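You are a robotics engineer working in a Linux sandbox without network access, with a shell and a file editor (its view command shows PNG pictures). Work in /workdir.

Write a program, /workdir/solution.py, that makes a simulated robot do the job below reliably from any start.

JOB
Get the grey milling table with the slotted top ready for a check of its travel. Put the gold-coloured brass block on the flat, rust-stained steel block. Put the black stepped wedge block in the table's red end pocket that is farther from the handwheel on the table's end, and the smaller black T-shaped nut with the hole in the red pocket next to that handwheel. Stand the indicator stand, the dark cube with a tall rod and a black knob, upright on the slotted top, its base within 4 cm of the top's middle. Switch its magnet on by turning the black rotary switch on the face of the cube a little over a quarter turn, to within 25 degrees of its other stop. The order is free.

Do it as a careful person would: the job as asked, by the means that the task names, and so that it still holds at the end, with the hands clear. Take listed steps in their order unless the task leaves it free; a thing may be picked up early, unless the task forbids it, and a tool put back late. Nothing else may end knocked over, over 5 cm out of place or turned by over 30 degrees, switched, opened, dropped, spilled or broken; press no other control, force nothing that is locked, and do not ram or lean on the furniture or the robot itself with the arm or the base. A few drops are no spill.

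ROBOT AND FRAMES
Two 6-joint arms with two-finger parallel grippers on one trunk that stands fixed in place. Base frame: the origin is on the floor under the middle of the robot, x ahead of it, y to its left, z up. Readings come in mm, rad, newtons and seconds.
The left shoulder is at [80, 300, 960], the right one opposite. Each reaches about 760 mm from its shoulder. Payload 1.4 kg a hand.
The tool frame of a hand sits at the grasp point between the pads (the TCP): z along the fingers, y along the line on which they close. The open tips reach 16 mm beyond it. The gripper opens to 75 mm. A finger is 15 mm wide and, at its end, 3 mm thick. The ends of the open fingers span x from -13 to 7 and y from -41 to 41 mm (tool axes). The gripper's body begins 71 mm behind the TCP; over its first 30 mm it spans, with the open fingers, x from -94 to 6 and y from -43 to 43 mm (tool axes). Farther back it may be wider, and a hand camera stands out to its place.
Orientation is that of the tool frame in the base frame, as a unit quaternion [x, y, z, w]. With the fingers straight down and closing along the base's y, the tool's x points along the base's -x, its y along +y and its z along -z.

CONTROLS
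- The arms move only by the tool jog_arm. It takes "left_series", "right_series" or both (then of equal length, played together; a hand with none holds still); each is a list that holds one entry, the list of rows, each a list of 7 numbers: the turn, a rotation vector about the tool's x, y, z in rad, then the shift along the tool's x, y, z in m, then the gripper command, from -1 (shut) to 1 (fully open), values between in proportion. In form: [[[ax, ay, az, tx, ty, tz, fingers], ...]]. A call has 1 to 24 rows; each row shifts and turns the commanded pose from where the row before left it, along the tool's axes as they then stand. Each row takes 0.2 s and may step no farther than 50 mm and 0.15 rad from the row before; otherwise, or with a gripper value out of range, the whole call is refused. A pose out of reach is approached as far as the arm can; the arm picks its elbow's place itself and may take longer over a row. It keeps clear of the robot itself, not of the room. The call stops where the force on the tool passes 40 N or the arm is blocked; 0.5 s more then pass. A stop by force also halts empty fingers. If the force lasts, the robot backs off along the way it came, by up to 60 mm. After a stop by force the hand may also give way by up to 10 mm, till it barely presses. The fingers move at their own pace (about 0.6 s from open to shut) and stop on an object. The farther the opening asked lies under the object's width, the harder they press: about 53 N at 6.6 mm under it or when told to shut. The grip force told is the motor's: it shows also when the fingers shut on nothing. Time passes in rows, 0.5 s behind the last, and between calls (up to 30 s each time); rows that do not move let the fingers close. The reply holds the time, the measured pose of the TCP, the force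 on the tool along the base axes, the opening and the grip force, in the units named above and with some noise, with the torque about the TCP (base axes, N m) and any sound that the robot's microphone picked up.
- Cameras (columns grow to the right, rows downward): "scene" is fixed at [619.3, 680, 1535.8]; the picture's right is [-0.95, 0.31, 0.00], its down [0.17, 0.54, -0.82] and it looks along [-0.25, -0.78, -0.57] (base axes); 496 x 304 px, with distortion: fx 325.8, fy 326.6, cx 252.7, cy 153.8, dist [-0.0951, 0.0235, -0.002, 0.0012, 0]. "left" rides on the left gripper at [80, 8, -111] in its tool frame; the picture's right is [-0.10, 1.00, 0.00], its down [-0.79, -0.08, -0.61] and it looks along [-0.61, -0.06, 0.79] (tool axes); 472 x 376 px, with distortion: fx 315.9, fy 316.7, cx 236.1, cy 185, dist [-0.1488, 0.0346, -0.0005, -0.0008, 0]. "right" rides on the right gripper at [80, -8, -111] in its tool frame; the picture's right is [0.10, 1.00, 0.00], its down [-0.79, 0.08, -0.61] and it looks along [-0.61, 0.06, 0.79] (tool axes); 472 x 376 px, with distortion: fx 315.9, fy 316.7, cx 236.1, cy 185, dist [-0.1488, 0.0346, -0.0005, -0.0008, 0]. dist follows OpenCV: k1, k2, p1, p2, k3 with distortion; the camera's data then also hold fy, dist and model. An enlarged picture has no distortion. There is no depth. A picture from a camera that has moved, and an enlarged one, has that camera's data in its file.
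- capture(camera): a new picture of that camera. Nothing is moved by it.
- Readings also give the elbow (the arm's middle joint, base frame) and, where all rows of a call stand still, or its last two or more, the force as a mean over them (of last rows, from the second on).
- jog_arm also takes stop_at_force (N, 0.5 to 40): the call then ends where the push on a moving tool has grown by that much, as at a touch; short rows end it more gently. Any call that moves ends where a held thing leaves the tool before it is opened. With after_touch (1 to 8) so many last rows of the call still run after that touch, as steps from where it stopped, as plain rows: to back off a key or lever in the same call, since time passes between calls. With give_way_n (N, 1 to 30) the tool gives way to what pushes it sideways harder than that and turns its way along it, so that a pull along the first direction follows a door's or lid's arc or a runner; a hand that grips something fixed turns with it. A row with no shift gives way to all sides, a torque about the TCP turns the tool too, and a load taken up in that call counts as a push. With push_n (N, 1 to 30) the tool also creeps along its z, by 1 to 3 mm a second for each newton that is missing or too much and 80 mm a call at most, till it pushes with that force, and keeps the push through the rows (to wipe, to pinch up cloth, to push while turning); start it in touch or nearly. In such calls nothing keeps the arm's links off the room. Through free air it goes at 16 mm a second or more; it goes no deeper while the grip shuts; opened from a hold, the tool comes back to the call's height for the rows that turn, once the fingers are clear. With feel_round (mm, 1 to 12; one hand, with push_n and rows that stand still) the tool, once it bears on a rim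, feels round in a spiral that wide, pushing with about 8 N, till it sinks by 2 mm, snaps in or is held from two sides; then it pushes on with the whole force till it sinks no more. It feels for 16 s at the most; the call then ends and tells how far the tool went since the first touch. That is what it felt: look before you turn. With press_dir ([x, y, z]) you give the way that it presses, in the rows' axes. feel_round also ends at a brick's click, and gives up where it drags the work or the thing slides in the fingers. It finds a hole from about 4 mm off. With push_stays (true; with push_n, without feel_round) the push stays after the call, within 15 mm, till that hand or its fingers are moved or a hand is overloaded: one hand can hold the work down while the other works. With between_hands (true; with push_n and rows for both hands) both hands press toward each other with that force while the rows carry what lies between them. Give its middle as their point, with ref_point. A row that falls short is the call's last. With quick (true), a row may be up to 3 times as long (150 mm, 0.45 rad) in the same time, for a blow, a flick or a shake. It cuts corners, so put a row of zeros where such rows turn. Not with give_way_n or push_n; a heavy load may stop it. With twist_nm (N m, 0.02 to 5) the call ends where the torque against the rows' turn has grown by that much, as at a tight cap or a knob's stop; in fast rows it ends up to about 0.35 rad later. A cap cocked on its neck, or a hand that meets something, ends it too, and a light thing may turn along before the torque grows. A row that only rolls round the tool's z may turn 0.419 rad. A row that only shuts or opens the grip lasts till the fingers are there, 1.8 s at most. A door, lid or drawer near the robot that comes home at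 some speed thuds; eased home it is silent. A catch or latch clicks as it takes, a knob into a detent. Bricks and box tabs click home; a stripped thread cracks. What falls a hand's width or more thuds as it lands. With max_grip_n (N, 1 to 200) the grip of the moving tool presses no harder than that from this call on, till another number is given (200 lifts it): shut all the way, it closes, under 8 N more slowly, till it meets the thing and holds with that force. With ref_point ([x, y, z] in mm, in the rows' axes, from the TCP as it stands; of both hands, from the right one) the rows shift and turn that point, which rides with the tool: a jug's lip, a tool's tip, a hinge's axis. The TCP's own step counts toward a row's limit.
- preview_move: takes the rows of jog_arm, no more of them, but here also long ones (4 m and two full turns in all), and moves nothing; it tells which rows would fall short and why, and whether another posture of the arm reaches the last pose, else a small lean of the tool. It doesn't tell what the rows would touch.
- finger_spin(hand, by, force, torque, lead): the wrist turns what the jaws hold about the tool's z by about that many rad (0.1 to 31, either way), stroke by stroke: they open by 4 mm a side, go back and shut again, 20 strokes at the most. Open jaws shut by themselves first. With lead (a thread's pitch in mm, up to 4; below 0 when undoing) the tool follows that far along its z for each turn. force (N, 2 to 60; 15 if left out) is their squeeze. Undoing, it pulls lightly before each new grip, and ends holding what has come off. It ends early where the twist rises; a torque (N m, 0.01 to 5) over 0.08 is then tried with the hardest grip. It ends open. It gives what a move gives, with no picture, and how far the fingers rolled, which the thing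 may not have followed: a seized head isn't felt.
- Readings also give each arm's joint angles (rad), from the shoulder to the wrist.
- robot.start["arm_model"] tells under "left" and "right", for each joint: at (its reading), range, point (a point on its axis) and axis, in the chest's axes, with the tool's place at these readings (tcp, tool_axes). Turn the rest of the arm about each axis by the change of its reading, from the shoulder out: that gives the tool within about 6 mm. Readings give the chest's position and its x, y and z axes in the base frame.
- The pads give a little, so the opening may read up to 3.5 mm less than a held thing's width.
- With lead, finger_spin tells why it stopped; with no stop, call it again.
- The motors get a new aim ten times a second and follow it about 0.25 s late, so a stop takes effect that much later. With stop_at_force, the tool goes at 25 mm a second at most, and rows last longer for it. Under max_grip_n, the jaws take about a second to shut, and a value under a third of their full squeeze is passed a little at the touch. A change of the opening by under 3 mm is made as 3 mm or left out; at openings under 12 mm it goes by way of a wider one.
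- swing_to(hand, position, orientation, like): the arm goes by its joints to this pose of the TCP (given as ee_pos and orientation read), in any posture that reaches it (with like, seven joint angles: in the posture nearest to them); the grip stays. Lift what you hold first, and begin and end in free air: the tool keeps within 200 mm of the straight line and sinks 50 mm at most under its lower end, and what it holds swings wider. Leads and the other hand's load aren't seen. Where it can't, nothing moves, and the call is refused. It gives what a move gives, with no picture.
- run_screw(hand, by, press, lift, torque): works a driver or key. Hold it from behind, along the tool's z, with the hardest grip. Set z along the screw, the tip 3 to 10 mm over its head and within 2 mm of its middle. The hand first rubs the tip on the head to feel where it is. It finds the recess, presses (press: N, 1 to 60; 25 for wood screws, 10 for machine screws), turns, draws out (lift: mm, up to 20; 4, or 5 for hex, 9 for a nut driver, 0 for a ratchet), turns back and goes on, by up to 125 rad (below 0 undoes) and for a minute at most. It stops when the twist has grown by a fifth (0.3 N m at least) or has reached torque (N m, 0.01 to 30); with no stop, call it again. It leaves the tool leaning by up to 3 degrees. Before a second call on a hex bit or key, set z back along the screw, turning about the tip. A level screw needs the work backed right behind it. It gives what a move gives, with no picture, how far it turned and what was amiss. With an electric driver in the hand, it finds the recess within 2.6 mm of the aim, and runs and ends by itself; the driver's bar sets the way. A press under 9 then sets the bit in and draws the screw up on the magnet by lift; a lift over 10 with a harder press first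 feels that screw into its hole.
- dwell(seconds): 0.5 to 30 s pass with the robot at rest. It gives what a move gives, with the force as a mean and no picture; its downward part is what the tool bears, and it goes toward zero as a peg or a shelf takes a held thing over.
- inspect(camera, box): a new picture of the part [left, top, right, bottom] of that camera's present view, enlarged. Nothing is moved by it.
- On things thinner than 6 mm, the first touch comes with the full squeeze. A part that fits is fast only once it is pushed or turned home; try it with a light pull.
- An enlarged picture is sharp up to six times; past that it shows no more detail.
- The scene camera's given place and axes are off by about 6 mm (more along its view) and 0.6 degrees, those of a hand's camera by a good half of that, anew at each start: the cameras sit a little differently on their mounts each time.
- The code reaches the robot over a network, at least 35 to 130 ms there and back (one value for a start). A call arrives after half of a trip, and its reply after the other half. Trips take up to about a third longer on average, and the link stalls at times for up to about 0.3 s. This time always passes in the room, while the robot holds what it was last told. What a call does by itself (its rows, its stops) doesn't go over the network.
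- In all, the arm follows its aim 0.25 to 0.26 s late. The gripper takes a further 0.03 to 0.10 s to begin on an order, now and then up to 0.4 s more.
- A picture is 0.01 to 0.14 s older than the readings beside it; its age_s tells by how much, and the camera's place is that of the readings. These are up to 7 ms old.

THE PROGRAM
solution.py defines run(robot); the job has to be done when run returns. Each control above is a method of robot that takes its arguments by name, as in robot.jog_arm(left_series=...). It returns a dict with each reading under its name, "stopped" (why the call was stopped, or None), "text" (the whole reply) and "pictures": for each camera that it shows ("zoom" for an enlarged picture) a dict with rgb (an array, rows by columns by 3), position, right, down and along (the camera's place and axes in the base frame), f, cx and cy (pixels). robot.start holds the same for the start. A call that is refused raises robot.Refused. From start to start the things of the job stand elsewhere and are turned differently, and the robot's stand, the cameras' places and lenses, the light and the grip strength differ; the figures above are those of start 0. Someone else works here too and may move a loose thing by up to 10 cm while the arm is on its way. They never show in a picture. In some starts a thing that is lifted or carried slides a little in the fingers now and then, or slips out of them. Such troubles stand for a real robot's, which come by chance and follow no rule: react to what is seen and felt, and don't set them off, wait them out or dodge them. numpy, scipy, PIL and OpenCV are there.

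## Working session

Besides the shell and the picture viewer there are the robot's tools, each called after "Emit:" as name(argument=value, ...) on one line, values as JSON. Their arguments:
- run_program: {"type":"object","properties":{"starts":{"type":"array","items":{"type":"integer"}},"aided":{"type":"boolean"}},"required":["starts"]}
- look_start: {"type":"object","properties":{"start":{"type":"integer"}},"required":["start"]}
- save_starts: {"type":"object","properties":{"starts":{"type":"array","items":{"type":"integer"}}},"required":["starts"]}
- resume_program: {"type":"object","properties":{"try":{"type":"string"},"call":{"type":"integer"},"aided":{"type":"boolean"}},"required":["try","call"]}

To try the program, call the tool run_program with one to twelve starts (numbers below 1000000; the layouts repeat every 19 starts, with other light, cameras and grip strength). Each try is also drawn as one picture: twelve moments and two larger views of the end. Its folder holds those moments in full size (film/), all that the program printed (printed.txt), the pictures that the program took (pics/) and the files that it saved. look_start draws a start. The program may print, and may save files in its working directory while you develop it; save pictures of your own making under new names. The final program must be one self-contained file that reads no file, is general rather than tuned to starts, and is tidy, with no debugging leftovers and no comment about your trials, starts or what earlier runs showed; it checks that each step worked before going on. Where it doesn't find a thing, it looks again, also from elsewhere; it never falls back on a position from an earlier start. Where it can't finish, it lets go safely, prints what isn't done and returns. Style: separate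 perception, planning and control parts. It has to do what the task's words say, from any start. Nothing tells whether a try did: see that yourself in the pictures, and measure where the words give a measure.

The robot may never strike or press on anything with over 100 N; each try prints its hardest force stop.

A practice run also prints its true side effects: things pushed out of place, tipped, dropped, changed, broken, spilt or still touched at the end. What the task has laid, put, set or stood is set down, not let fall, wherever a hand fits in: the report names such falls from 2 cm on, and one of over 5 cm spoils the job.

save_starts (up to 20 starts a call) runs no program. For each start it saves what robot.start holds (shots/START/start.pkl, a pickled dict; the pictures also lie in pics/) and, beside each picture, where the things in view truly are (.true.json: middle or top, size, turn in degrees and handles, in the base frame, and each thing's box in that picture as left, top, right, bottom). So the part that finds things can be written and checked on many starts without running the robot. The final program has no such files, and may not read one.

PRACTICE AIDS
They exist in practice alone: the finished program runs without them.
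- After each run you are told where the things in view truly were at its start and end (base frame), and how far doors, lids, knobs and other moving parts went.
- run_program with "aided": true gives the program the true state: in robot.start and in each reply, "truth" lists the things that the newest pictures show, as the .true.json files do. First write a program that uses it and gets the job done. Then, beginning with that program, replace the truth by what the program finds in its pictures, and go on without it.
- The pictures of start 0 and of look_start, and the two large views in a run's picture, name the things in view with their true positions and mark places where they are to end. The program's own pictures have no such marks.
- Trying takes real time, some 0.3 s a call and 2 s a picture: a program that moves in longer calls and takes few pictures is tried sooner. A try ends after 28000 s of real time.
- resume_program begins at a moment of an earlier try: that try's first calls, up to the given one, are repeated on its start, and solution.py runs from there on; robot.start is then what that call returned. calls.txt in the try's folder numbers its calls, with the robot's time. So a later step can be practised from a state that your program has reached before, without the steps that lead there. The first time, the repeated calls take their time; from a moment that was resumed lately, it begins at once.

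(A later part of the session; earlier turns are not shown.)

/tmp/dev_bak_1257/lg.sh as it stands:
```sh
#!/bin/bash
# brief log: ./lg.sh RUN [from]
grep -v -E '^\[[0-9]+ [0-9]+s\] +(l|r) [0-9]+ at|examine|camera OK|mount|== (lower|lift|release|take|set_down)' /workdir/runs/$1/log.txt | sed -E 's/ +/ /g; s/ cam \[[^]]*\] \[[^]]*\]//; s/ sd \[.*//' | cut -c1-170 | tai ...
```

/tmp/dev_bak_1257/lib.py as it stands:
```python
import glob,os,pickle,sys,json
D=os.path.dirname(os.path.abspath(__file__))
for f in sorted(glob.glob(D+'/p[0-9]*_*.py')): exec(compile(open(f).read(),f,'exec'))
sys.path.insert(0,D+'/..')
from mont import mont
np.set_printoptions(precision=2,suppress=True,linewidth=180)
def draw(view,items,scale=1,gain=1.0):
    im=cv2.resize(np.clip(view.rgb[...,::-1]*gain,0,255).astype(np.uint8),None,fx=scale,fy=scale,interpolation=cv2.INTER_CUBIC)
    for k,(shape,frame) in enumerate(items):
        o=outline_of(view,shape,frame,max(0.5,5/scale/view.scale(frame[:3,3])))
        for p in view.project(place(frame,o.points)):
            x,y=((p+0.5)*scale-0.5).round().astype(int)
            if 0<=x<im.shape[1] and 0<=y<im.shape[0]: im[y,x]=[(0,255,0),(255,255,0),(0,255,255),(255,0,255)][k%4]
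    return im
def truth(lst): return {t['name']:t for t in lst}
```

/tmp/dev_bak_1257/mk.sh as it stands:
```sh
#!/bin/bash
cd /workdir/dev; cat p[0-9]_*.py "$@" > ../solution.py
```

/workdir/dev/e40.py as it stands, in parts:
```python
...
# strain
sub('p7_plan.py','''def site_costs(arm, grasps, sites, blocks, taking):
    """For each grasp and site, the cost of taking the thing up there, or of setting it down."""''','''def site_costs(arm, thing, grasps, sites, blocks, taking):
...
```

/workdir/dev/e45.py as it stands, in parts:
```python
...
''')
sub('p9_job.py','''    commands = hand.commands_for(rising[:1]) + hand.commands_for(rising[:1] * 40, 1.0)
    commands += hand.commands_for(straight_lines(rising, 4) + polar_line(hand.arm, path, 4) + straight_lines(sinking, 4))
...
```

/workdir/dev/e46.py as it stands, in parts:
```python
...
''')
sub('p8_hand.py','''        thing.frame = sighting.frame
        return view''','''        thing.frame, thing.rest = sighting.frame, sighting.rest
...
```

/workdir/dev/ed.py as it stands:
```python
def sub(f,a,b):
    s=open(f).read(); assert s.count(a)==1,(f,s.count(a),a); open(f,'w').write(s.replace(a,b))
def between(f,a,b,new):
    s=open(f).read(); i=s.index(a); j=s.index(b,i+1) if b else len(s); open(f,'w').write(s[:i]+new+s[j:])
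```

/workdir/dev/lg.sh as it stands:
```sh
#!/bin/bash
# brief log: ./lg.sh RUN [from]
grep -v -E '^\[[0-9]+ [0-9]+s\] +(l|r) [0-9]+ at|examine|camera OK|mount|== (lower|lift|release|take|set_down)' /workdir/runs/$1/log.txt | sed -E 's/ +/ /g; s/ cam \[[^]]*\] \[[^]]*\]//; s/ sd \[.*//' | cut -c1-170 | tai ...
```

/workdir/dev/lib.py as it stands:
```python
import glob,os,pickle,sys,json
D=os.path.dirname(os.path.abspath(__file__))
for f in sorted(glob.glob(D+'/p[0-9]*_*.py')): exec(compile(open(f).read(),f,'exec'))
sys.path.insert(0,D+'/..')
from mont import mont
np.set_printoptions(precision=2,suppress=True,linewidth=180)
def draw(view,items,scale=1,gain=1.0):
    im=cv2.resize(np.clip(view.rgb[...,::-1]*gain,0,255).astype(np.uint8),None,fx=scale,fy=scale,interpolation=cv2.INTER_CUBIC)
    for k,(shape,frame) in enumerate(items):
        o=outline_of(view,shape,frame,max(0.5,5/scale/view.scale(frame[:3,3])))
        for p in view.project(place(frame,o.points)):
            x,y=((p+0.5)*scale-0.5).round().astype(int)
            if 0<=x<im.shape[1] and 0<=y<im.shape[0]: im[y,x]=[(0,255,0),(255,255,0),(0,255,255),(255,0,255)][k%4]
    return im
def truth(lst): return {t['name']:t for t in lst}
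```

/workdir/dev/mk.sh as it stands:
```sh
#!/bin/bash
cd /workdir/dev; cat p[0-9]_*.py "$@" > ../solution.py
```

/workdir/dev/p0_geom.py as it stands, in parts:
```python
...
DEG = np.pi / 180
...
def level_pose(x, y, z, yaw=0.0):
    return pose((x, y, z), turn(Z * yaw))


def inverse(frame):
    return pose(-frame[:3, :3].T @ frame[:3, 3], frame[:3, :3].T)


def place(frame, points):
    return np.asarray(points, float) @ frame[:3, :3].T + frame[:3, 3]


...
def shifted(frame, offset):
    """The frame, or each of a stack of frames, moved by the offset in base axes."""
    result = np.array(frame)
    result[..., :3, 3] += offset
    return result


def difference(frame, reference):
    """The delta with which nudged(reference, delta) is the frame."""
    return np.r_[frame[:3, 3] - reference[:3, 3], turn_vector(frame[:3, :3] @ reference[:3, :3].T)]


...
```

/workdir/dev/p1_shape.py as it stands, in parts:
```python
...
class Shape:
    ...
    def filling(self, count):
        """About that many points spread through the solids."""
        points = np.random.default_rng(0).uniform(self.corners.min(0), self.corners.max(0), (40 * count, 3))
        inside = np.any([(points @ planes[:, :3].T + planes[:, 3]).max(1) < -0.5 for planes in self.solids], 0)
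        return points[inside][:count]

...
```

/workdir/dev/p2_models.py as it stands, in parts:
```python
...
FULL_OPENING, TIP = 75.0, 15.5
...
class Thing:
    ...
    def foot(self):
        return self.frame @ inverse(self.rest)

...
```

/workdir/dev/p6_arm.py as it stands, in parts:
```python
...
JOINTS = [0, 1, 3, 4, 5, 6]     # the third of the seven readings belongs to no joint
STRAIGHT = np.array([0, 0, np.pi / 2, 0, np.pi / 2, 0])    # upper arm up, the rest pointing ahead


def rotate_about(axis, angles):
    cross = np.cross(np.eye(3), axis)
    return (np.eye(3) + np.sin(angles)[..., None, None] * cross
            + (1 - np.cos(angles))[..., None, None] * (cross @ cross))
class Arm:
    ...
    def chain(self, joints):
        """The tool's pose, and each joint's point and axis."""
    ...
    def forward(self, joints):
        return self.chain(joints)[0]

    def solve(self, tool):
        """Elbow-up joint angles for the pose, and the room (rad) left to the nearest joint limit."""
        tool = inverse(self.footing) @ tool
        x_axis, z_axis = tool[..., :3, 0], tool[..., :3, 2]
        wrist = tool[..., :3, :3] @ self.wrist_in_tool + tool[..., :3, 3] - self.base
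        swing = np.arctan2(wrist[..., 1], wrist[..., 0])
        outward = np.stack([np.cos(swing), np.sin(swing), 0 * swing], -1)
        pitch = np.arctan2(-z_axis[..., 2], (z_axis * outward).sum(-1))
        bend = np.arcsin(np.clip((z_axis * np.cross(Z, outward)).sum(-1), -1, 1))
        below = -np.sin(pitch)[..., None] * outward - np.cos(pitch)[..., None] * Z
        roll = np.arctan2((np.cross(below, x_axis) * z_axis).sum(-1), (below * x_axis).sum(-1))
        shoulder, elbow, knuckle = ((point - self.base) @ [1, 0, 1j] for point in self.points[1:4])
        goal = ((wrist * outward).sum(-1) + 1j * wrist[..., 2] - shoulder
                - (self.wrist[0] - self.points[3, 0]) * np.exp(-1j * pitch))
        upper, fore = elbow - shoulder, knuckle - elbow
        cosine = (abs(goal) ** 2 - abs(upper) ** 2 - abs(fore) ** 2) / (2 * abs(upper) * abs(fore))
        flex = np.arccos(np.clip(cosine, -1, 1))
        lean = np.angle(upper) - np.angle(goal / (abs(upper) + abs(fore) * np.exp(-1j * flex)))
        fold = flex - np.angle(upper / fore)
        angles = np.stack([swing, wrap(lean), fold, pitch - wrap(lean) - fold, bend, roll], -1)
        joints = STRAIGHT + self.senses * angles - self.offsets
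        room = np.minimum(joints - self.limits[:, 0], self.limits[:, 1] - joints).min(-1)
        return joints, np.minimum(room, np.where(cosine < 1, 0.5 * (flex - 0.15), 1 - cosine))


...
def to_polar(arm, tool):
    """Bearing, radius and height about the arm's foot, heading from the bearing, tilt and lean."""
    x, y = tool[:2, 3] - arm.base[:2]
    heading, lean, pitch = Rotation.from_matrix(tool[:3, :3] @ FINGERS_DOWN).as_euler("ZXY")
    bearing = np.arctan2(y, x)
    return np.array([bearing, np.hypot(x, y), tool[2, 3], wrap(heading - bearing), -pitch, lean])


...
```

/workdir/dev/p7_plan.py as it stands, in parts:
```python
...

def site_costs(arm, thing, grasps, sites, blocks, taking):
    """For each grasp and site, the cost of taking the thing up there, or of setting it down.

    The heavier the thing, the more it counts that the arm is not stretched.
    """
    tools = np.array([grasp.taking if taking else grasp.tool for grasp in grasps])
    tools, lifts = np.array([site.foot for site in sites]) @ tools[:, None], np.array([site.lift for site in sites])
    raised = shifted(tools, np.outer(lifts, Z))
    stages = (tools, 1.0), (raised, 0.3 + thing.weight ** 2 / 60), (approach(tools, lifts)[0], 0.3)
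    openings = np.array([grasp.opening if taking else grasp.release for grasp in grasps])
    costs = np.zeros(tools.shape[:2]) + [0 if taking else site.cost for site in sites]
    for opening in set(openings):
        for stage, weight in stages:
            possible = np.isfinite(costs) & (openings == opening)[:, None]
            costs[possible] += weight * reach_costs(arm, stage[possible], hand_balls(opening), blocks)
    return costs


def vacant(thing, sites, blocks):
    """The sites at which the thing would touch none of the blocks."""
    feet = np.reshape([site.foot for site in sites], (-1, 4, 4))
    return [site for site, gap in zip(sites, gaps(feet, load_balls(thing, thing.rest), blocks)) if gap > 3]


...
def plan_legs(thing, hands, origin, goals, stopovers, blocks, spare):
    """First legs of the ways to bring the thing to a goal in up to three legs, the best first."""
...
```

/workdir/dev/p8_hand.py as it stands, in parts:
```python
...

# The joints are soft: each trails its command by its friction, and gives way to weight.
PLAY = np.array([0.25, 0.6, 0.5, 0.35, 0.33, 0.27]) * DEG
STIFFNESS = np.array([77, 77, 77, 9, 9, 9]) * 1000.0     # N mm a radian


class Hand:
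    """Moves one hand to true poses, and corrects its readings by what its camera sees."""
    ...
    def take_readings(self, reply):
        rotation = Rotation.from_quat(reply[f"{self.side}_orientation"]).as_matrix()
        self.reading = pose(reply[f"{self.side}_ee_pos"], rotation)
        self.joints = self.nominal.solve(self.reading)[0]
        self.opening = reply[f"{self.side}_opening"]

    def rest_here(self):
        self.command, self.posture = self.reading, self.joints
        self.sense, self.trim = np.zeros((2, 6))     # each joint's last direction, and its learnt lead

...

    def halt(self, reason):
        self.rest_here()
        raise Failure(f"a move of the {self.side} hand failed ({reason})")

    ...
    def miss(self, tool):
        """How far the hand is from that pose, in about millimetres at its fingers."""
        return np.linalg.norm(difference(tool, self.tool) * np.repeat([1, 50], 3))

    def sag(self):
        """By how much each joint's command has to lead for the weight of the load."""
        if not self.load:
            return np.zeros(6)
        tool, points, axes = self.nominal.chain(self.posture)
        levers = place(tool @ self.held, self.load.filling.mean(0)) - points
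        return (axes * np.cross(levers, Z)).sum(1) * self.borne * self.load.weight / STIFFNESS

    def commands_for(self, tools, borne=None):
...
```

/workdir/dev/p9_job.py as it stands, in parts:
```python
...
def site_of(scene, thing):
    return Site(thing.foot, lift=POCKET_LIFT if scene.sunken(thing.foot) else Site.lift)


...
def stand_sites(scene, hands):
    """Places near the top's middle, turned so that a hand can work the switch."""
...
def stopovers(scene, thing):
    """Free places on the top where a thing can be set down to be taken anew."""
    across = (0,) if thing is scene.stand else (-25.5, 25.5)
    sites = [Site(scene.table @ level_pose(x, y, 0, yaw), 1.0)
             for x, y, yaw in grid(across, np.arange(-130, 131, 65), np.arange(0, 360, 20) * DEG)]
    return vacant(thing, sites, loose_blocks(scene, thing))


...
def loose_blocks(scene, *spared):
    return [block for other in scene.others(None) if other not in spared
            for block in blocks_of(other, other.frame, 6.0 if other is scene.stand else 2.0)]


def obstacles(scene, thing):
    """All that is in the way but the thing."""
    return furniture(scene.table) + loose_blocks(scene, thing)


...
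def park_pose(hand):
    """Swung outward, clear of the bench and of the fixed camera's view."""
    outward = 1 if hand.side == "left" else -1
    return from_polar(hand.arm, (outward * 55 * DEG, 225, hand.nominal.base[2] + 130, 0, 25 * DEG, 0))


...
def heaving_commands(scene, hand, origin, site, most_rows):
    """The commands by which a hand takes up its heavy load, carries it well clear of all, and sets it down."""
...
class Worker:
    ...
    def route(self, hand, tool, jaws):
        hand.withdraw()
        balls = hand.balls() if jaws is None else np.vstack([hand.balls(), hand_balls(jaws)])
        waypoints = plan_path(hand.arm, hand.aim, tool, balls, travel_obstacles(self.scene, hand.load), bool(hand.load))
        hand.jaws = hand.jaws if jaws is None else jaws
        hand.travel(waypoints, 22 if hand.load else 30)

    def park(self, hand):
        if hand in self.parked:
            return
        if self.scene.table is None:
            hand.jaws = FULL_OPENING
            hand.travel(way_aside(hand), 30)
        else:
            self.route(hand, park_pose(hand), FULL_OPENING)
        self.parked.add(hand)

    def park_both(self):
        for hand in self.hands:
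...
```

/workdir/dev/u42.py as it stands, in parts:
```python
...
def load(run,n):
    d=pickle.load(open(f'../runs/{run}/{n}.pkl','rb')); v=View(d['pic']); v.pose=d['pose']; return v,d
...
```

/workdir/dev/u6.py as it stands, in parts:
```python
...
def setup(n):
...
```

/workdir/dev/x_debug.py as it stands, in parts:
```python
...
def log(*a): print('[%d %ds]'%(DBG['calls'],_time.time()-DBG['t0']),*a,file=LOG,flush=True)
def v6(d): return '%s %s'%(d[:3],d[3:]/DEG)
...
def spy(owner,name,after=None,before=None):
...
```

```bash
cd /workdir/dev; grep -E '^ *11[0-3]\b' ../runs/024_start132/calls.txt | cut -c1-300; cat > u45.py <<'E'
from u6 import *
job=setup(0)
for r in sorted(glob.glob('../runs/02[0-9]_*/data.pkl'))+sorted(glob.glob('../runs/019_*/data.pkl')):
    D=pickle.load(open(r,'rb'))
    for i,d in enumerate(D):
        if d['load']=='indicator stand' and len(d['commands'])>6:
            arm=job.worker.hands[d['side']!='left'].nominal; q,room=arm.solve(np.array(d['commands'])); k=room.argmin()
            p0=D[i-1]['true'][:3,3]-arm.base; p1=d['true'][:3,3]-arm.base
            print(r[8:-9],d['call'],d['side'][0],len(q),'room %.2f at %d'%(room[k],k),'elbow min %.2f'%q[:,2].min(),'max %.2f'%q[:,2].max(),'reach %.0f %.0f'%(np.hypot(*p0[:2]),np.hypot(*p1[:2])))
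E
python u45.py
```

```text
110 210.3 s jog_arm
111 223.9 s jog_arm
112 224.7 s jog_arm
113 226.0 s jog_arm
020_start43 114 l 19 room 0.20 at 12 elbow min 0.78 max 2.25 reach 480 656
020_start46 144 l 19 room 0.15 at 11 elbow min 0.69 max 1.70 reach 609 685
020_start47 110 l 18 room 0.22 at 9 elbow min 0.82 max 1.48 reach 578 632
020_start47 139 r 16 room 0.19 at 4 elbow min 0.78 max 1.19 reach 586 539
020_start49 143 r 19 room 0.32 at 9 elbow min 1.03 max 1.85 reach 525 478
020_start52 98 l 17 room 0.15 at 9 elbow min 0.69 max 1.26 reach 657 658
020_start52 124 r 22 room 0.20 at 18 elbow min 0.84 max 1.40 reach 564 533
020_start53 168 l 21 room 0.26 at 14 elbow min 0.90 max 1.89 reach 536 599
023_start114 223 l 19 room 0.10 at 11 elbow min 0.58 max 1.90 reach 502 643
023_start115 130 l 17 room 0.19 at 10 elbow min 0.77 max 1.60 reach 547 644
023_start116 98 r 20 room 0.12 at 9 elbow min 0.63 max 1.43 reach 690 519
023_start117 179 l 18 room 0.20 at 11 elbow min 0.79 max 1.78 reach 522 632
023_start118 111 r 18 room 0.29 at 13 elbow min 1.00 max 1.63 reach 582 437
023_start120 94 l 22 room 0.10 at 15 elbow min 0.59 max 1.82 reach 492 600
024_start121 122 l 19 room 0.19 at 11 elbow min 0.77 max 1.91 reach 544 666
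024_start124 93 l 20 room 0.22 at 13 elbow min 0.83 max 1.86 reach 590 654
024_start126 131 r 19 room 0.13 at 8 elbow min 0.66 max 1.63 reach 685 526
024_start127 98 l 19 room 0.24 at 13 elbow min 0.87 max 1.84 reach 491 565
024_start130 122 l 20 room 0.18 at 12 elbow min 0.75 max 1.70 reach 596 639
024_start131 113 l 19 room 0.16 at 12 elbow min 0.71 max 1.96 reach 547 656
024_start132 137 r 18 room 0.18 at 6 elbow min 0.75 max 1.76 reach 711 522
024_start132 275 r 11 room 0.29 at 4 elbow min 0.97 max 1.38 reach 551 531
024_start132 390 r 11 room 0.28 at 3 elbow min 0.96 max 1.40 reach 558 529
019_start24 125 l 19 room 0.16 at 12 elbow min 0.71 max 1.98 reach 473 656
019_start29 137 l 20 room 0.23 at 12 elbow min 0.86 max 1.83 reach 581 642
019_start32 95 l 19 room 0.20 at 13 elbow min 0.79 max 1.80 reach 494 568
019_start35 123 l 20 room 0.19 at 12 elbow min 0.77 max 1.75 reach 602 641
```

```bash
cd /workdir/dev; cat > u46.py <<'E'
from u6 import *
def probe(job,tag):
    sc=job.scene; w=job.worker; st=sc.stand
    origin=site_of(sc,st); goals=stand_sites(sc,w.hands)
    legs=plan_legs(st,w.hands,origin,vacant(st,goals,loose_blocks(sc,st,sc.steel)),stopovers(sc,st),obstacles(sc,st),28)
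    for leg in legs[:3]+legs[3:30:3]:
        hand=copy.copy(leg.hand); hand.load,hand.grasp,hand.opening=st,leg.grasp,12
        try: C=heaving_commands(sc,hand,origin,leg.site,22)
        except Failure as f: print(tag,leg.hand.side,'%.1f'%leg.cost,f); continue
        q,room=hand.nominal.solve(np.array(C)); p=to_polar(hand.arm,st.foot@leg.grasp.tool)
        print(tag,leg.hand.side,'%.1f'%leg.cost,'tilt %.0f'%(p[4]/DEG),place(inverse(sc.table),leg.site.foot[:3,3]).round(),'room',room.round(2)[:12],'wrist',q[:,3].round(2)[:9]); break
if __name__=='__main__':
  job=setup(18); sc=job.scene
  for t,s in zip(sc.things[2:],((-99,295,-77,135),(-47,193,-16,-20),(2,-196,-16,0))): t.frame=sc.table@level_pose(*s[:3],s[3]*DEG)
  probe(job,18); print(job.worker.hands[1].nominal.limits)
E
python u46.py; grep -E "plan indic|STOPPED|== heave" ../runs/019_start27/log.txt | cut -c1-220
```

```text
18 right 6.9 tilt 95 [ 0. -4.  0.] room [0.3  0.29 0.28 0.27 0.25 0.2  0.2  0.19 0.2  0.31 0.4  0.47] wrist [-0.54 -0.62 -0.71 -0.79 -0.77 -0.63 -0.56 -0.47 -0.45]
[[-2.58  3.02]
 [-1.54  2.06]
 [ 0.03  3.05]
 [-1.54  1.54]
 [ 0.03  3.11]
 [-2.06  2.06]]
[104 597s] plan indicator stand left cost 7.1 width 12 low 2.5 skew 0 tilt 95 head -55 to [ 0. -4.  0.] -101 goal
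[111 648s] plan indicator stand left cost 7.1 width 12 low 2.5 skew 0 tilt 95 head -55 to [ 0. -4.  0.] -101 goal
[121 680s] == heave
[122 736s] STOPPED stopped in row 16 (left hand): the force on the tool passed its limit at 40 N (the readings are from after the stop); the commanded pose is now the measured one
```

```bash
cd /workdir/dev; cat > u47.py <<'E'
from u6 import *
job=setup(0); st=job.scene.stand
def lag(hand,tool):
    q=hand.nominal.solve(tool)[0]; t,p,a=hand.nominal.chain(q); lev=t[:3,3]-p
    s=(a*np.cross(lev,Z)).sum(1)*13.3/STIFFNESS; c=hand.nominal.forward(q+s); return np.linalg.norm(c[:3,3]-t[:3,3]),np.linalg.norm(difference(c,t)[3:])/DEG
for r in sorted(glob.glob('../runs/02[0-9]_*/data.pkl'))+sorted(glob.glob('../runs/019_*/data.pkl')):
    D=pickle.load(open(r,'rb')); out=[]
    for i,d in enumerate(D):
        if d['load']=='indicator stand' and (D[i-1]['load']!='indicator stand'):
            h=job.worker.hands[d['side']!='left']
            out.append('%d: %.0f/%.0f > %.0f/%.0f'%(d['call'],*lag(h,shifted(D[i-1]['true'],Z*60)),*lag(h,shifted(d['true'],Z*45))))
    print(r[8:-9],out)
E
python u47.py; grep -E '^ *12[0-3]\b' ../runs/019_start27/calls.txt;  sed -n '/^\[120 /,/^\[124 /p' ../runs/019_start27/log.txt | cut -c1-150
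```

```text
020_start43 ['114: 161/29 > 195/31']
020_start46 ['144: 169/29 > 209/32']
020_start47 ['110: 123/23 > 192/31', '139: 166/28 > 125/24']
020_start49 ['143: 154/28 > 134/26']
020_start52 ['98: 184/30 > 203/32', '124: 123/24 > 86/18']
020_start53 ['168: 156/28 > 167/28']
021_start11 []
021_start5 []
022_start11 []
023_start114 ['223: 108/22 > 192/31']
023_start115 ['130: 106/21 > 193/31']
023_start116 ['98: 204/31 > 109/22']
023_start117 ['179: 117/23 > 191/31']
023_start118 ['111: 167/28 > 79/19']
023_start120 ['94: 123/24 > 173/29']
024_start121 ['122: 136/26 > 205/32']
024_start124 ['93: 183/30 > 186/30']
024_start126 ['131: 202/31 > 149/27']
024_start127 ['98: 125/24 > 166/29']
024_start130 ['122: 175/30 > 193/31']
024_start131 ['113: 172/30 > 196/31']
024_start132 ['112: 217/32 > 211/32', '137: 214/32 > 162/29', '275: 159/28 > 159/28', '390: 163/28 > 158/28']
019_start24 ['125: 94/21 > 194/31']
019_start27 ['123: 111/21 > 210/32']
019_start29 ['137: 178/30 > 192/31']
019_start32 ['95: 128/25 > 165/29']
019_start34 []
019_start35 ['123: 185/30 > 193/31']
120 238.1 s jog_arm
121 239.1 s jog_arm
122 264.6 s jog_arm
123 265.4 s jog_arm
[120 678s]     l 1 at [ 652.7  184.4 1060.1] miss [-0.1 -0.1  1.3] [-0.  -0.3 -0.3] trim [-0.1  0.2 -0.3 -0.1 -0.1  0.2] open 40.0
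[121 680s]     l 1 at [ 653.5  184.4 1059.5] miss [ 0.7 -0.1  0.7] [-0.2 -0.2 -0. ] trim [-0.1  0.2 -0.3 -0.1 -0.1  0.2] open 11.4
[121 680s] == heave
[122 736s] STOPPED stopped in row 16 (left hand): the force on the tool passed its limit at 40 N (the readings are from after the stop); the commanded
[122 736s] FAILURE Failure a move of the left hand failed (stopped in row 16 (left hand): the force on the tool passed its limit at 40 N (the readings
[123 739s]     l 1 at [ 572.4 -189.3 1161.5] miss [ 0.6 -0.8 -7.6] [ 0.5  0.6 -0.1] trim [0. 0. 0. 0. 0. 0.] open 11.4
[123 739s] == let_go
[124 745s]     l 5 at [ 574.2 -192.2 1161.4] miss [ 2.3 -3.7  7.4] [-1.6 -2.2 -0. ] trim [0. 0. 0. 0. 0. 0.] open 11.2
```

```bash
cd /workdir; cat > solution.py <<'E'
import numpy as np
def run(robot):
    def show(t,r): print(t,r['left_ee_pos'],np.round(r['left_orientation'],3),r['left_opening'],r['stopped'])
    z=[[0,0,0,0,0,0,0.5]]
    s=robot.start; show('start',s)
    r=robot.jog_arm(left_series=[[[0,0,0,0,0,-0.04,0.5],[0,0,0,0.04,0,-0.04,0.5],[0,0.14,0,0.04,0,0,0.5]]]); show('jog',r)
    for k in range(2):
        r=robot.swing_to(hand='left',position=r['left_ee_pos'],orientation=r['left_orientation'],like=r['left_joint angles']); show('swing',r)
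        if k==0: print(r['text'][:300])
        r=robot.jog_arm(left_series=[z*2]); show('zero',r)
    goal=[250,330,1000]
    r=robot.swing_to(hand='left',position=goal,orientation=[0,1,0,0],like=r['left_joint angles']); show('swing far',r)
    r=robot.jog_arm(left_series=[z*2]); show('zero',r)
    for d in (1,-1):
        r=robot.jog_arm(left_series=[[[0,0,0,0.02*d,0.02*d,0.02*d,0.5],[0,0,0,-0.02*d,-0.02*d,-0.02*d,0.5]]]); show('there and back',r)
    print(robot.preview_move(left_series=[z])['text'][:400])
E
```

```text
(no output)
```

Emit:
run_program(starts=[1], aided=true)

```text
start 1: the program crashed; ended at 0 s after 1 calls; force stops 0; side effects: none; picture: runs/025_start1/film.png
truly, at the start (base frame, mm): brass block middle [550.0, 20.0, 990.0], turned -90.0 degrees; steel block middle [480.0, 220.0, 890.0], turned -90.0 degrees; step block middle [550.0, -80.0, 992.0], turned -88.0 degrees; left red pocket top [579.0, 120.0, 961.0], turned -90.0 degrees; T-slot nut middle [550.0, -170.0, 984.0], turned -90.0 degrees; right red pocket top [578.0, -268.0, 961.0], turned -90.0 degrees; magnetic indicator stand middle [600.0, 280.0, 992.0], turned -90.0 degrees; slotted table top top [579.0, -78.0, 977.0], turned -90.0 degrees; magnet switch middle [564.0, 279.0, 906.0], turned to 0.0 degrees (shut 0.0, open 100.0); stand arm middle [613.0, 284.0, 985.0], turned to -0.0 degrees (shut 0.0, open 360.0); stand clamp middle [600.0, 280.0, 1012.0], slid to -0.0 (shut -10.0, open 75.0); clamp knob middle [602.0, 251.0, 1012.0], turned to 180.0 degrees (shut 0.0, open 180.0); right wing screw middle [477.0, -116.0, 946.0], turned to 0.0 degrees (shut 0.0, open 180.0); front handwheel middle [411.0, -64.0, 911.0], turned to -1.4 degrees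 (shut 0.0, open 360.0); front handwheel grip middle [368.0, -34.0, 898.0], turned to -0.3 degrees (shut 0.0, open 360.0); end handwheel middle [578.0, -353.0, 954.0], turned to 0.4 degrees (shut 0.0, open 360.0)
truly, at the end (base frame, mm): brass block middle [550.0, 20.0, 990.0], turned -90.0 degrees; steel block middle [480.0, 220.0, 890.0], turned -90.0 degrees; step block middle [550.0, -80.0, 992.0], turned -88.0 degrees; left red pocket top [579.0, 120.0, 961.0], turned -90.0 degrees; T-slot nut middle [550.0, -170.0, 984.0], turned -90.0 degrees; right red pocket top [578.0, -268.0, 961.0], turned -90.0 degrees; magnetic indicator stand middle [600.0, 280.0, 992.0], turned -90.0 degrees; slotted table top top [579.0, -78.0, 977.0], turned -90.0 degrees; magnet switch middle [564.0, 279.0, 906.0], turned to 0.0 degrees (shut 0.0, open 100.0); stand arm middle [613.0, 284.0, 985.0], turned to -0.0 degrees (shut 0.0, open 360.0); stand clamp middle [600.0, 280.0, 1012.0], slid to -0.0 (shut -10.0, open 75.0); clamp knob middle [602.0, 251.0, 1012.0], turned to 180.0 degrees (shut 0.0, open 180.0); right wing screw middle [477.0, -116.0, 946.0], turned to 0.0 degrees (shut 0.0, open 180.0); front handwheel middle [411.0, -64.0, 911.0], turned to -1.4 degrees (shut 0.0, open 360.0); front handwheel grip middle [368.0, -34.0, 898.0], turned to -0.3 degrees (shut 0.0, open 360.0); end handwheel middle [578.0, -353.0, 954.0], turned to 0.4 degrees (shut 0.0, open 360.0)
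truly, parts that move: magnet switch turns from 0 (shut) to 100 (open) degrees: 0 at the start, 0 to 0 on the way, 0 at the end; stand arm turns from 0 (shut) to 360 (open) degrees: -0 at the start, -0 to -0 on the way, -0 at the end; stand clamp slides from -10 (shut) to 75 (open) mm: -0 at the start, -0 to -0 on the way, -0 at the end; clamp knob turns from 0 (shut) to 180 (open) degrees: 180 at the start, 180 to 180 on the way, 180 at the end; right wing screw turns from 0 (shut) to 180 (open) degrees: 0 at the start, 0 to 0 on the way, 0 at the end; front handwheel turns from 0 (shut) to 360 (open) degrees: -1.4 at the start, -1.4 to -1.4 on the way, -1.4 at the end; front handwheel grip turns from 0 (shut) to 360 (open) degrees: -0.3 at the start, -0.3 to -0.3 on the way, -0.3 at the end; end handwheel turns from 0 (shut) to 360 (open) degrees: 0.4 at the start, 0.4 to 0.4 on the way, 0.4 at the end
start [397.3, 301.6, 884.9] [0.003 1.    0.004 0.001] 74.9 None
Traceback (most recent call last):
  File "solution.py", line 6, in run
    r=robot.jog_arm(left_series=[[[0,0,0,0,0,-0.04,0.5],[0,0,0,0.04,0,-0.04,0.5],[0,0.14,0,0.04,0,0,0.5]]]); show('jog',r)
Refused: row 2 steps farther than a row can; nothing moved
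```

```bash
cd /workdir; sed -i 's/\[0,0,0,0.04,0,-0.04,0.5\]/[0,0,0,0.03,0,-0.035,0.5]/' solution.py
```

```text
(no output)
```

Emit:
run_program(starts=[0], aided=true)

```text
start 0: the program ran to its end; ended at 8 s after 10 calls; force stops 0; side effects: none; picture: runs/026_start0/film.png
truly, at the start (base frame, mm): brass block middle [500.0, -30.0, 990.0], turned -90.0 degrees; steel block middle [430.0, 170.0, 890.0], turned -90.0 degrees; step block middle [500.0, -130.0, 992.0], turned -88.0 degrees; left red pocket top [529.0, 70.0, 961.0], turned -90.0 degrees; T-slot nut middle [500.0, -220.0, 984.0], turned -90.0 degrees; right red pocket top [528.0, -318.0, 961.0], turned -90.0 degrees; magnetic indicator stand middle [550.0, 230.0, 992.0], turned -90.0 degrees; slotted table top top [529.0, -128.0, 977.0], turned -90.0 degrees; magnet switch middle [514.0, 229.0, 906.0], turned to 0.0 degrees (shut 0.0, open 100.0); right wing screw middle [427.0, -166.0, 946.0], turned to 0.0 degrees (shut 0.0, open 180.0); front handwheel middle [361.0, -114.0, 911.0], turned to -1.4 degrees (shut 0.0, open 360.0); front handwheel grip middle [318.0, -84.0, 898.0], turned to -0.3 degrees (shut 0.0, open 360.0); end handwheel middle [528.0, -403.0, 954.0], turned to 0.4 degrees (shut 0.0, open 360.0); left wing screw middle [427.0, -75.0, 946.0], turned to 0.0 degrees (shut 0.0, open 180.0); cross slide table middle [507.0, -120.0, 905.0], turned -90.0 degrees; stand arm middle [563.0, 234.0, 985.0], turned to -0.0 degrees (shut 0.0, open 360.0)
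truly, at the end (base frame, mm): brass block middle [500.0, -30.0, 990.0], turned -90.0 degrees; steel block middle [430.0, 170.0, 890.0], turned -90.0 degrees; step block middle [500.0, -130.0, 992.0], turned -88.0 degrees; left red pocket top [529.0, 70.0, 961.0], turned -90.0 degrees; T-slot nut middle [500.0, -220.0, 984.0], turned -90.0 degrees; right red pocket top [528.0, -318.0, 961.0], turned -90.0 degrees; magnetic indicator stand middle [550.0, 230.0, 992.0], turned -90.0 degrees; slotted table top top [529.0, -128.0, 977.0], turned -90.0 degrees; magnet switch middle [514.0, 229.0, 906.0], turned to 0.0 degrees (shut 0.0, open 100.0); right wing screw middle [427.0, -166.0, 946.0], turned to 0.0 degrees (shut 0.0, open 180.0); front handwheel middle [361.0, -114.0, 911.0], turned to -1.4 degrees (shut 0.0, open 360.0); front handwheel grip middle [318.0, -84.0, 898.0], turned to -0.3 degrees (shut 0.0, open 360.0); end handwheel middle [528.0, -403.0, 954.0], turned to 0.4 degrees (shut 0.0, open 360.0); left wing screw middle [427.0, -75.0, 946.0], turned to 0.0 degrees (shut 0.0, open 180.0); cross slide table middle [507.0, -120.0, 905.0], turned -90.0 degrees; slotted table middle [529.0, -137.0, 960.0], slid to -0.0 (shut -95.0, open 115.0)
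truly, parts that move: magnet switch turns from 0 (shut) to 100 (open) degrees: 0 at the start, 0 to 0 on the way, 0 at the end; right wing screw turns from 0 (shut) to 180 (open) degrees: 0 at the start, 0 to 0 on the way, 0 at the end; front handwheel turns from 0 (shut) to 360 (open) degrees: -1.4 at the start, -1.4 to -1.4 on the way, -1.4 at the end; front handwheel grip turns from 0 (shut) to 360 (open) degrees: -0.3 at the start, -0.3 to -0.3 on the way, -0.3 at the end; end handwheel turns from 0 (shut) to 360 (open) degrees: 0.4 at the start, 0.4 to 0.4 on the way, 0.4 at the end; left wing screw turns from 0 (shut) to 180 (open) degrees: 0 at the start, 0 to 0 on the way, 0 at the end; stand arm turns from 0 (shut) to 360 (open) degrees: -0 at the start, -0 to -0 on the way, -0 at the end; slotted table slides from -95 (shut) to 115 (open) mm: -0 at the start, -0 to -0 on the way, -0 at the end
start [306.3, 299.9, 884.9] [0.005 1.    0.004 0.002] 75.0 None
jog [237.7, 300.1, 958.8] [ 0.003  0.998  0.005 -0.068] 56.0 None
swing [237.8, 300.1, 958.6] [ 0.003  0.998  0.005 -0.068] 56.0 None
time_s: 1.9
left_ee_pos: [237.8, 300.1, 958.6]
left_orientation: [0.003, 0.998, 0.005, -0.068]
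left_contact_force: [0.7, -0.4, 0.6]
left_ft_torque: [0.02, -0.01, 0.01]
left_opening: 56.0
left_gripper_force: 0.1
left_joint angles: [0.009, -0.061, 0.0, 2.002, 1.337, 1.581, 0.003]
left_elbow: [63.9, 29
zero [237.7, 300.2, 958.6] [ 0.003  0.998  0.005 -0.068] 56.0 None
swing [237.7, 300.2, 958.6] [ 0.003  0.998  0.005 -0.068] 56.0 None
zero [237.7, 300.2, 958.6] [ 0.003  0.998  0.005 -0.068] 56.0 None
swing far [251.1, 330.4, 997.0] [ 0.     1.     0.003 -0.001] 56.0 None
zero [250.2, 330.4, 997.2] [ 0.     1.     0.003 -0.003] 56.0 None
there and back [248.6, 330.9, 998.5] [-0.001  1.     0.004  0.002] 56.0 None
there and back [250.0, 329.4, 1001.4] [0.001 1.    0.003 0.   ] 56.0 None
every row is in reach
```

```bash
cd /workdir/dev; cat > e47.py <<'E'
from ed import *
sub('p6_arm.py','''STRAIGHT = np.array([0, 0, np.pi / 2, 0, np.pi / 2, 0])    # upper arm up, the rest pointing ahead
''','''STRAIGHT = np.array([0, 0, np.pi / 2, 0, np.pi / 2, 0])    # upper arm up, the rest pointing ahead

# The joints are soft: each trails its command by its friction, and gives way to weight.
PLAY = np.array([0.25, 0.6, 0.5, 0.35, 0.33, 0.27]) * DEG
STIFFNESS = np.array([77, 77, 77, 9, 9, 9]) * 1000.0     # N mm a radian
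''')
sub('p8_hand.py','''# The joints are soft: each trails its command by its friction, and gives way to weight.
PLAY = np.array([0.25, 0.6, 0.5, 0.35, 0.33, 0.27]) * DEG
STIFFNESS = np.array([77, 77, 77, 9, 9, 9]) * 1000.0     # N mm a radian


''','')
sub('p6_arm.py','''    def solve(self, tool):
''','''    def levers(self, joints, point):
        """The lever about each joint of a weight that hangs at this point of the tool's frame."""
        tool, points, axes = self.chain(joints)
        hanging = tool[..., :3, :3] @ point + tool[..., :3, 3]
        return (axes * np.cross(hanging[..., None, :] - points, Z)).sum(-1)

    def solve(self, tool):
''')
sub('p8_hand.py','''        tool, points, axes = self.nominal.chain(self.posture)
        levers = place(tool @ self.held, self.load.filling.mean(0)) - points
        return (axes * np.cross(levers, Z)).sum(1) * self.borne * self.load.weight / STIFFNESS
''','''        levers = self.nominal.levers(self.posture, place(self.held, self.load.filling.mean(0)))
        return levers * self.borne * self.load.weight / STIFFNESS
''')
sub('p8_hand.py','''        self.joints = self.nominal.solve(self.reading)[0]
''','''        self.joints, self.told_joints = self.nominal.solve(self.reading)[0], reply[f"{self.side}_joint angles"]
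''')
sub('p8_hand.py','''    def halt(self, reason):
        self.rest_here()
''','''    def realign(self):
        """Sets the robot's commanded pose, which is not known after a stop, so that the hand stays where it is."""
        self.rest_here()
        self.command = self.nominal.forward(self.posture + self.sag())
        with suppress(self.robot.Refused):
            self.take_readings(self.robot.swing_to(
                hand=self.side, position=self.command[:3, 3].tolist(), like=list(self.told_joints),
                orientation=Rotation.from_matrix(self.command[:3, :3]).as_quat().tolist()))

    def halt(self, reason):
        self.realign()
''')
sub('p9_job.py','''            self.route(hand, park_pose(hand), FULL_OPENING)
''','''            self.route(hand, park_pose(hand), FULL_OPENING)
        if hand.miss(hand.aim) > 15:
            hand.realign()
''')
sub('p7_plan.py','''def site_costs(arm, thing, grasps, sites, blocks, taking):
    """For each grasp and site, the cost of taking the thing up there, or of setting it down.

    The heavier the thing, the more it counts that the arm is not stretched.
    """
''','''def strain_costs(arm, tools, weight):
    """For each tool pose, how hard it is for the arm to hold up that weight there."""
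    joints, room = arm.solve(tools)
    droop = weight * (arm.levers(joints, np.zeros(3)) ** 2 / STIFFNESS).sum(-1)
    return (np.maximum(droop - 175, 0) / 12) ** 2 + (np.maximum(0.3 - room, 0) * weight / 1.2) ** 2


def site_costs(arm, thing, grasps, sites, blocks, taking):
    """For each grasp and site, the cost of taking the thing up there, or of setting it down."""
''')
sub('p7_plan.py','''(raised, 0.3 + thing.weight ** 2 / 60), ''','''(raised, 0.3), ''')
sub('p7_plan.py','''    costs = np.zeros(tools.shape[:2]) + [0 if taking else site.cost for site in sites]
''','''    costs = strain_costs(arm, raised, thing.weight) + [0 if taking else site.cost for site in sites]
''')
E
python u6.py 18 12 1 7 10 16 > /tmp/before.txt & sleep 3; PYTHONPATH=. python e47.py; python u6.py 18 12 1 7 10 16; wait; cat /tmp/before.txt
```

```text
18 T-n:r22/t39>(-26,-130,-140) T-n:r12/t35>(0,-196,180) wed:r17/t48>(-48,192,-20) bra:r25/t42>(-99,294,-45) ind:l12/t85>(0,130,-100) ind:r12/t75>(0,-4,-100) sw:r 11
12 T-n:r22/t39>(-26,-65,-40) T-n:r12/t39>(0,-196,0) wed:r17/t45>(-48,192,-20) bra:r25/t35>(-99,294,-15) ind:r12/t85>(0,-4,-100) sw:r 8
1 T-n:r22/t39>(-26,-130,-120) T-n:r12/t42>(0,-196,180) wed:l17/t60>(0,192,-160) bra:l25/t48>(-99,294,-165) ind:l12/t85>(0,-4,-130) sw:l 12
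7 T-n:r22/t39>(-26,-130,-40) T-n:r12/t39>(0,-196,0) wed:r17/t51>(-48,192,-20) bra:l25/t54>(-99,294,-165) ind:l12/t95>(-14,10,-130) sw:l 9
10 T-n:r22/t42>(-26,-130,-120) T-n:r12/t42>(0,-196,180) wed:r17/t60>(-48,192,-80) bra:l25/t48>(-118,279,-110) ind:l12/t85>(0,-4,-120) sw:l 11
16 T-n:r22/t39>(-26,-130,60) T-n:r12/t42>(0,-196,0) wed:l17/t60>(0,192,-160) bra:l25/t57>(-88,408,29) ind:l12/t85>(0,-4,-130) sw:l 12
18 T-n:r22/t39>(-26,-130,-140) T-n:r12/t35>(0,-196,180) wed:r17/t48>(-48,192,-20) bra:r25/t42>(-99,294,-45) ind:r12/t95>(0,-4,-100) sw:r 8
12 T-n:r22/t39>(-26,-65,-40) T-n:r12/t39>(0,-196,0) wed:r17/t45>(-48,192,-20) bra:r25/t35>(-99,294,-15) ind:r12/t85>(0,-4,-100) sw:r 8
1 T-n:r22/t39>(-26,-130,-120) T-n:r12/t42>(0,-196,180) wed:l17/t60>(0,192,-160) bra:l25/t48>(-99,294,-165) ind:l12/t85>(0,-4,-80) sw:r 11
7 T-n:r22/t39>(-26,-130,-40) T-n:r12/t39>(0,-196,0) wed:r17/t51>(-48,192,-20) bra:l25/t54>(-99,294,-165) ind:l12/t95>(0,-4,-90) sw:r 8
10 T-n:r22/t42>(-26,-130,-120) T-n:r12/t42>(0,-196,180) wed:r17/t60>(-48,192,-80) bra:l25/t48>(-118,279,-110) ind:l12/t85>(0,-4,-130) sw:l 10
16 T-n:r22/t39>(-26,-130,60) T-n:r12/t42>(0,-196,0) wed:l17/t60>(0,192,-160) bra:l25/t57>(-88,408,29) ind:l12/t85>(0,-4,-130) sw:l 12
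```

```bash
cd /workdir/dev; cat > x_halt.py <<'E'


def strain_costs(arm, tools, weight):
    return (np.maximum(0.3 - arm.solve(tools)[1], 0) * weight / 1.16) ** 2
spy(Hand,'realign',lambda r,s:log('REALIGNED',v6(difference(s.reading,s.command))))
E
./mk.sh x_debug.py x_halt.py
```

```text
(no output)
```

Emit:
run_program(starts=[132], aided=true)

```text
start 132: the program ran to its end; ended at 397 s after 204 calls; force stops 0; side effects: none; picture: runs/027_start132/film.png
truly, at the start (base frame, mm): brass block middle [550.0, -80.0, 990.0], turned -90.0 degrees; steel block middle [480.0, 120.0, 890.0], turned -90.0 degrees; step block middle [550.0, -180.0, 992.0], turned -88.0 degrees; left red pocket top [579.0, 20.0, 961.0], turned -90.0 degrees; T-slot nut middle [550.0, -270.0, 984.0], turned -90.0 degrees; right red pocket top [578.0, -368.0, 961.0], turned -90.0 degrees; magnetic indicator stand middle [600.0, 180.0, 992.0], turned -90.0 degrees; slotted table top top [579.0, -178.0, 977.0], turned -90.0 degrees; magnet switch middle [564.0, 179.0, 906.0], turned to 0.0 degrees (shut 0.0, open 100.0); front handwheel middle [411.0, -164.0, 911.0], turned to -1.4 degrees (shut 0.0, open 360.0); front handwheel grip middle [368.0, -134.0, 898.0], turned to -0.3 degrees (shut 0.0, open 360.0); right wing screw middle [477.0, -216.0, 946.0], turned to 0.0 degrees (shut 0.0, open 180.0); left wing screw middle [477.0, -125.0, 946.0], turned to 0.0 degrees (shut 0.0, open 180.0); stand clamp middle [600.0, 180.0, 1012.0], slid to -0.0 (shut -10.0, open 75.0); clamp knob middle [602.0, 151.0, 1012.0], turned to 180.0 degrees (shut 0.0, open 180.0); cross slide table middle [557.0, -170.0, 905.0], turned -90.0 degrees
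truly, at the end (base frame, mm): brass block middle [480.0, 123.0, 912.0], turned -45.0 degrees; steel block middle [480.0, 120.0, 890.0], turned -90.0 degrees; step block middle [531.0, 19.0, 976.0], turned -21.0 degrees; left red pocket top [579.0, 20.0, 961.0], turned -90.0 degrees; T-slot nut middle [582.0, -373.0, 968.0], turned 0.0 degrees; right red pocket top [579.0, -368.0, 961.0], turned -90.0 degrees; magnetic indicator stand middle [578.0, -179.0, 1090.0], turned -87.0 degrees; magnet switch middle [542.0, -180.0, 1003.0], turned to 100.0 degrees (shut 0.0, open 100.0); end handwheel middle [579.0, -453.0, 954.0], turned to 0.5 degrees (shut 0.0, open 360.0); right wing screw middle [477.0, -216.0, 946.0], turned to 0.0 degrees (shut 0.0, open 180.0); front handwheel middle [411.0, -164.0, 911.0], turned to -1.6 degrees (shut 0.0, open 360.0); front handwheel grip middle [368.0, -134.0, 898.0], turned to -0.3 degrees (shut 0.0, open 360.0); end handwheel grip middle [596.0, -497.0, 927.0], turned to -0.0 degrees (shut 0.0, open 360.0)
truly, parts that move: magnet switch turns from 0 (shut) to 100 (open) degrees: 0 at the start, 0 to 100 on the way, 100 at the end; front handwheel turns from 0 (shut) to 360 (open) degrees: -1.4 at the start, -1.6 to -1.4 on the way, -1.6 at the end; front handwheel grip turns from 0 (shut) to 360 (open) degrees: -0.3 at the start, -0.3 to -0.3 on the way, -0.3 at the end; right wing screw turns from 0 (shut) to 180 (open) degrees: 0 at the start, 0 to 0 on the way, 0 at the end; left wing screw turns from 0 (shut) to 180 (open) degrees: 0 at the start, 0 to 0 on the way, 0 at the end; stand clamp slides from -10 (shut) to 75 (open) mm: -0 at the start, -0.4 to -0 on the way, -0.4 at the end; clamp knob turns from 0 (shut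) to 180 (open) degrees: 180 at the start, 180 to 180 on the way, 180 at the end; slotted table slides from -95 (shut) to 115 (open) mm: -0 at the start, -0 to -0 on the way, -0 at the end
Looking anew: the T-nut is not where it was.
Planning anew: the T-nut has moved.
Looking anew: a move of the right hand failed (stopped in row 8 (right hand): the arm was blocked; the commanded pose is now the measured one).
```

```bash
cd /workdir/dev; L=../runs/027_start132/log.txt; sed -n '/STOPPED/,$p' $L | grep -v -E 'examine|camera|thing' | cut -c1-150 | head -32; ./lg.sh 027_start132 | sed -n '3,16p' | cut -c1-190
```

```text
[150 540s] STOPPED stopped in row 8 (right hand): the arm was blocked; the commanded pose is now the measured one
[151 542s] REALIGNED [-0.3  0.4 -1.2] [-0.1  0.1  0.1]
[151 542s] FAILURE Failure a move of the right hand failed (stopped in row 8 (right hand): the arm was blocked; the commanded pose is now the measured
[152 544s]     r 1 at [ 603.3  162.2 1064.1] miss [-0.3  0.4 -1. ] [0.  0.1 0.1] trim [0. 0. 0. 0. 0. 0.] open 11.3
[152 544s] == let_go
[153 547s]     r 4 at [ 603.1  163.  1063.6] miss [-0.5  1.1  8.4] [ 0.9 -1.1  0. ] trim [0. 0. 0. 0. 0. 0.] open 11.3
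[154 549s]     r 4 at [ 603.6  164.  1062.9] miss [ 0.   2.  17.6] [ 2.  -2.4  0.1] trim [0. 0. 0. 0. 0. 0.] open 11.3
[154 549s] == release
[155 550s]     r 1 at [ 602.9  163.  1054.4] miss [-0.7  1.1  9.2] [ 0.9 -1.   0.2] trim [0. 0. 0. 0. 0. 0.] open 39.4
[156 552s]     r 10 at [ 578.8  145.1 1074.3] miss [-0.4  1.8 -2.5] [0.2 0.  0.3] trim [0. 0. 0. 0. 0. 0.] open 39.4
[158 563s]     r 36 at [ 188.7 -483.7 1049.4] miss [-0.2  0.6  0.3] [-0.   0.2 -0.3] trim [0. 0. 0. 0. 0. 0.] open 74.5
[163 572s] survey [('indic', (22, 333, -97, -87)), ('steel', (-99, 294, -97, 90)), ('brass', (-99, 297, -77, 135)), ('wedge', (-47, 194, -16, -20)), (
[163 575s] plan indicator stand right cost 6.8 width 12 low 2.5 skew 0 tilt 95 head -7 to [ 0. -4.  0.] -90 goal
[163 575s] == take
[165 588s]     r 36 at [ 573.5  142.9 1073.8] miss [-0.6 -0.3  0.6] [ 0.1 -0.1 -0.3] trim [0. 0. 0. 0. 0. 0.] open 39.4
[167 592s]     r 5 at [ 601.5  158.8 1069.4] miss [ 0.5 -1.7  1.3] [ 0.1  0.  -0.2] trim [0. 0. 0. 0. 0. 0.] open 39.4
[169 596s]     r 3 at [ 601.1  159.1 1062.6] miss [ 0.2 -0.8  0.5] [-0.1 -0.1  0.3] trim [0. 0. 0. 0. 0. 0.] open 39.4
[170 598s]     r 1 at [ 598.9  161.5 1062.3] miss [-2.   1.6  0.2] [0.  0.1 0.2] trim [0. 0. 0. 0. 0. 0.] open 11.7
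[170 598s] == heave
[171 661s]     r 18 at [ 578.  -176.4 1157.4] miss [ 0.   0.9 -1.9] [-0.  -0.2  0.5] trim [0. 0. 0. 0. 0. 0.] open 11.7
[171 661s] == release
[172 664s]     r 1 at [ 577.6 -175.9 1157.6] miss [-0.4  1.4 -1.7] [ 0.  -0.3  0.7] trim [0. 0. 0. 0. 0. 0.] open 39.8
[173 666s]     r 8 at [ 551.2 -193.4 1170.2] miss [-0.1 -0.9 -0.3] [ 0.   0.1 -0.1] trim [0. 0. 0. 0. 0. 0.] open 39.8
[175 673s]     r 26 at [ 189.  -483.6 1050.5] miss [0.1 0.6 1.5] [-0.3 -0.3 -0.1] trim [0. 0. 0. 0. 0. 0.] open 74.5
[180 682s] survey [('indic', (-1, -4, 0, -88)), ('steel', (-99, 294, -97, 90)), ('brass', (-99, 297, -77, 135)), ('wedge', (-47, 194, -16, -20)), ('T-
[180 682s] == turn_switch
[182 690s]     r 27 at [ 497.6 -164.2 1013.2] miss [1.1 0.4 0.2] [ 0.2 -0.3  0.2] trim [0. 0. 0. 0. 0. 0.] open 49.5
[183 692s]   switch -1 [0.1 0.3 0.2] 0.67 truth 0.0
[184 696s]     r 4 at [ 511.6 -173.7 1004.4] miss [ 0.6 -1.5 -2.6] [-0.2  0.2 -0.1] trim [0. 0. 0. 0. 0. 0.] open 49.5
[185 699s]   switch -0 [0.  0.5 0.2] 0.68 truth 0.0
[186 701s]     r 1 at [ 511.6 -173.6 1003.5] miss [ 0.9 -1.3 -3.7] [-0.3  0.1  0.1] trim [0. 0. 0. 0. 0. 0.] open 22.6
[187 702s]     r 1 at [ 511.1 -175.  1005.8] miss [ 0.1 -1.3 -1.1] [-0.  -0.1  0. ] trim [ 0.1 -0.1 -0.2  0.4  0.   0.2] open 22.6
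[23 136s] plan T-nut right cost 10.6 width 22 low 4 skew 0 tilt 39 head -3 to [ -25.5 -130. 0. ] 40 stop
[23 136s] == calibrate
[27 154s] plan T-nut right cost 10.9 width 22 low 4 skew 0 tilt 42 head -3 to [ -25.5 -130. 0. ] 40 stop
[29 164s] thing T-nut 0.21 (0.36) 61 moved [-3.7 0.6 -0.2] [ 0. 0. -0.4] err [ 18.9 -55.1 3.7] -0 tilt 53
[29 164s] FAILURE Failure the T-nut is not where it was
[43 209s] survey [('indic', (21, 354, -97, -90)), ('steel', (-99, 294, -97, 90)), ('brass', (-29, 94, 0, 91)), ('wedge', (-28, -6, 0, -88)), ('T-nut', (-54, -41, 14, 90))
[43 210s] plan T-nut right cost 12.7 width 22 low 4 skew 0 tilt 42 head -10 to [ -25.5 -130. 0. ] 140 stop
[45 224s] thing T-nut 0.57 (0.57) 54 moved [4.2 1.7 0.3] [-0. 0. -1.2] err [2.2 0.5 4.3] -1 tilt 53
[48 235s] thing T-nut 0.58 (0.58) 70 moved [-0.5 -0.6 -0.5] [0. 0. 0.1] err [ 1.6 -0.1 3.8] -1 tilt 53
[55 260s] load 0.82 55 [-0.7 -0.1 -7. ] SLID err [1.1 2.3 5.7] -0 tilt 53
[63 277s] load 0.84 67 [ 7.4 1.5 -2.9] err [1.5 5.5 4.9] 0 tilt 45
[71 293s] load 0.90 66 [ 9.7 0.2 -16.5] err [2.2 3.3 4.9] -0 tilt 45
[82 315s] thing T-nut 0.69 (0.69) 58 moved [0.3 0.9 0.3] [-0. 0. -0.1] err [-3.7 -3.1 0.3] -0 tilt 0
[82 315s] plan T-nut right cost 7.1 width 18 low 2.5 skew 0 tilt 35 head -40 to [ 0. -196. -16.] -180 goal
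```

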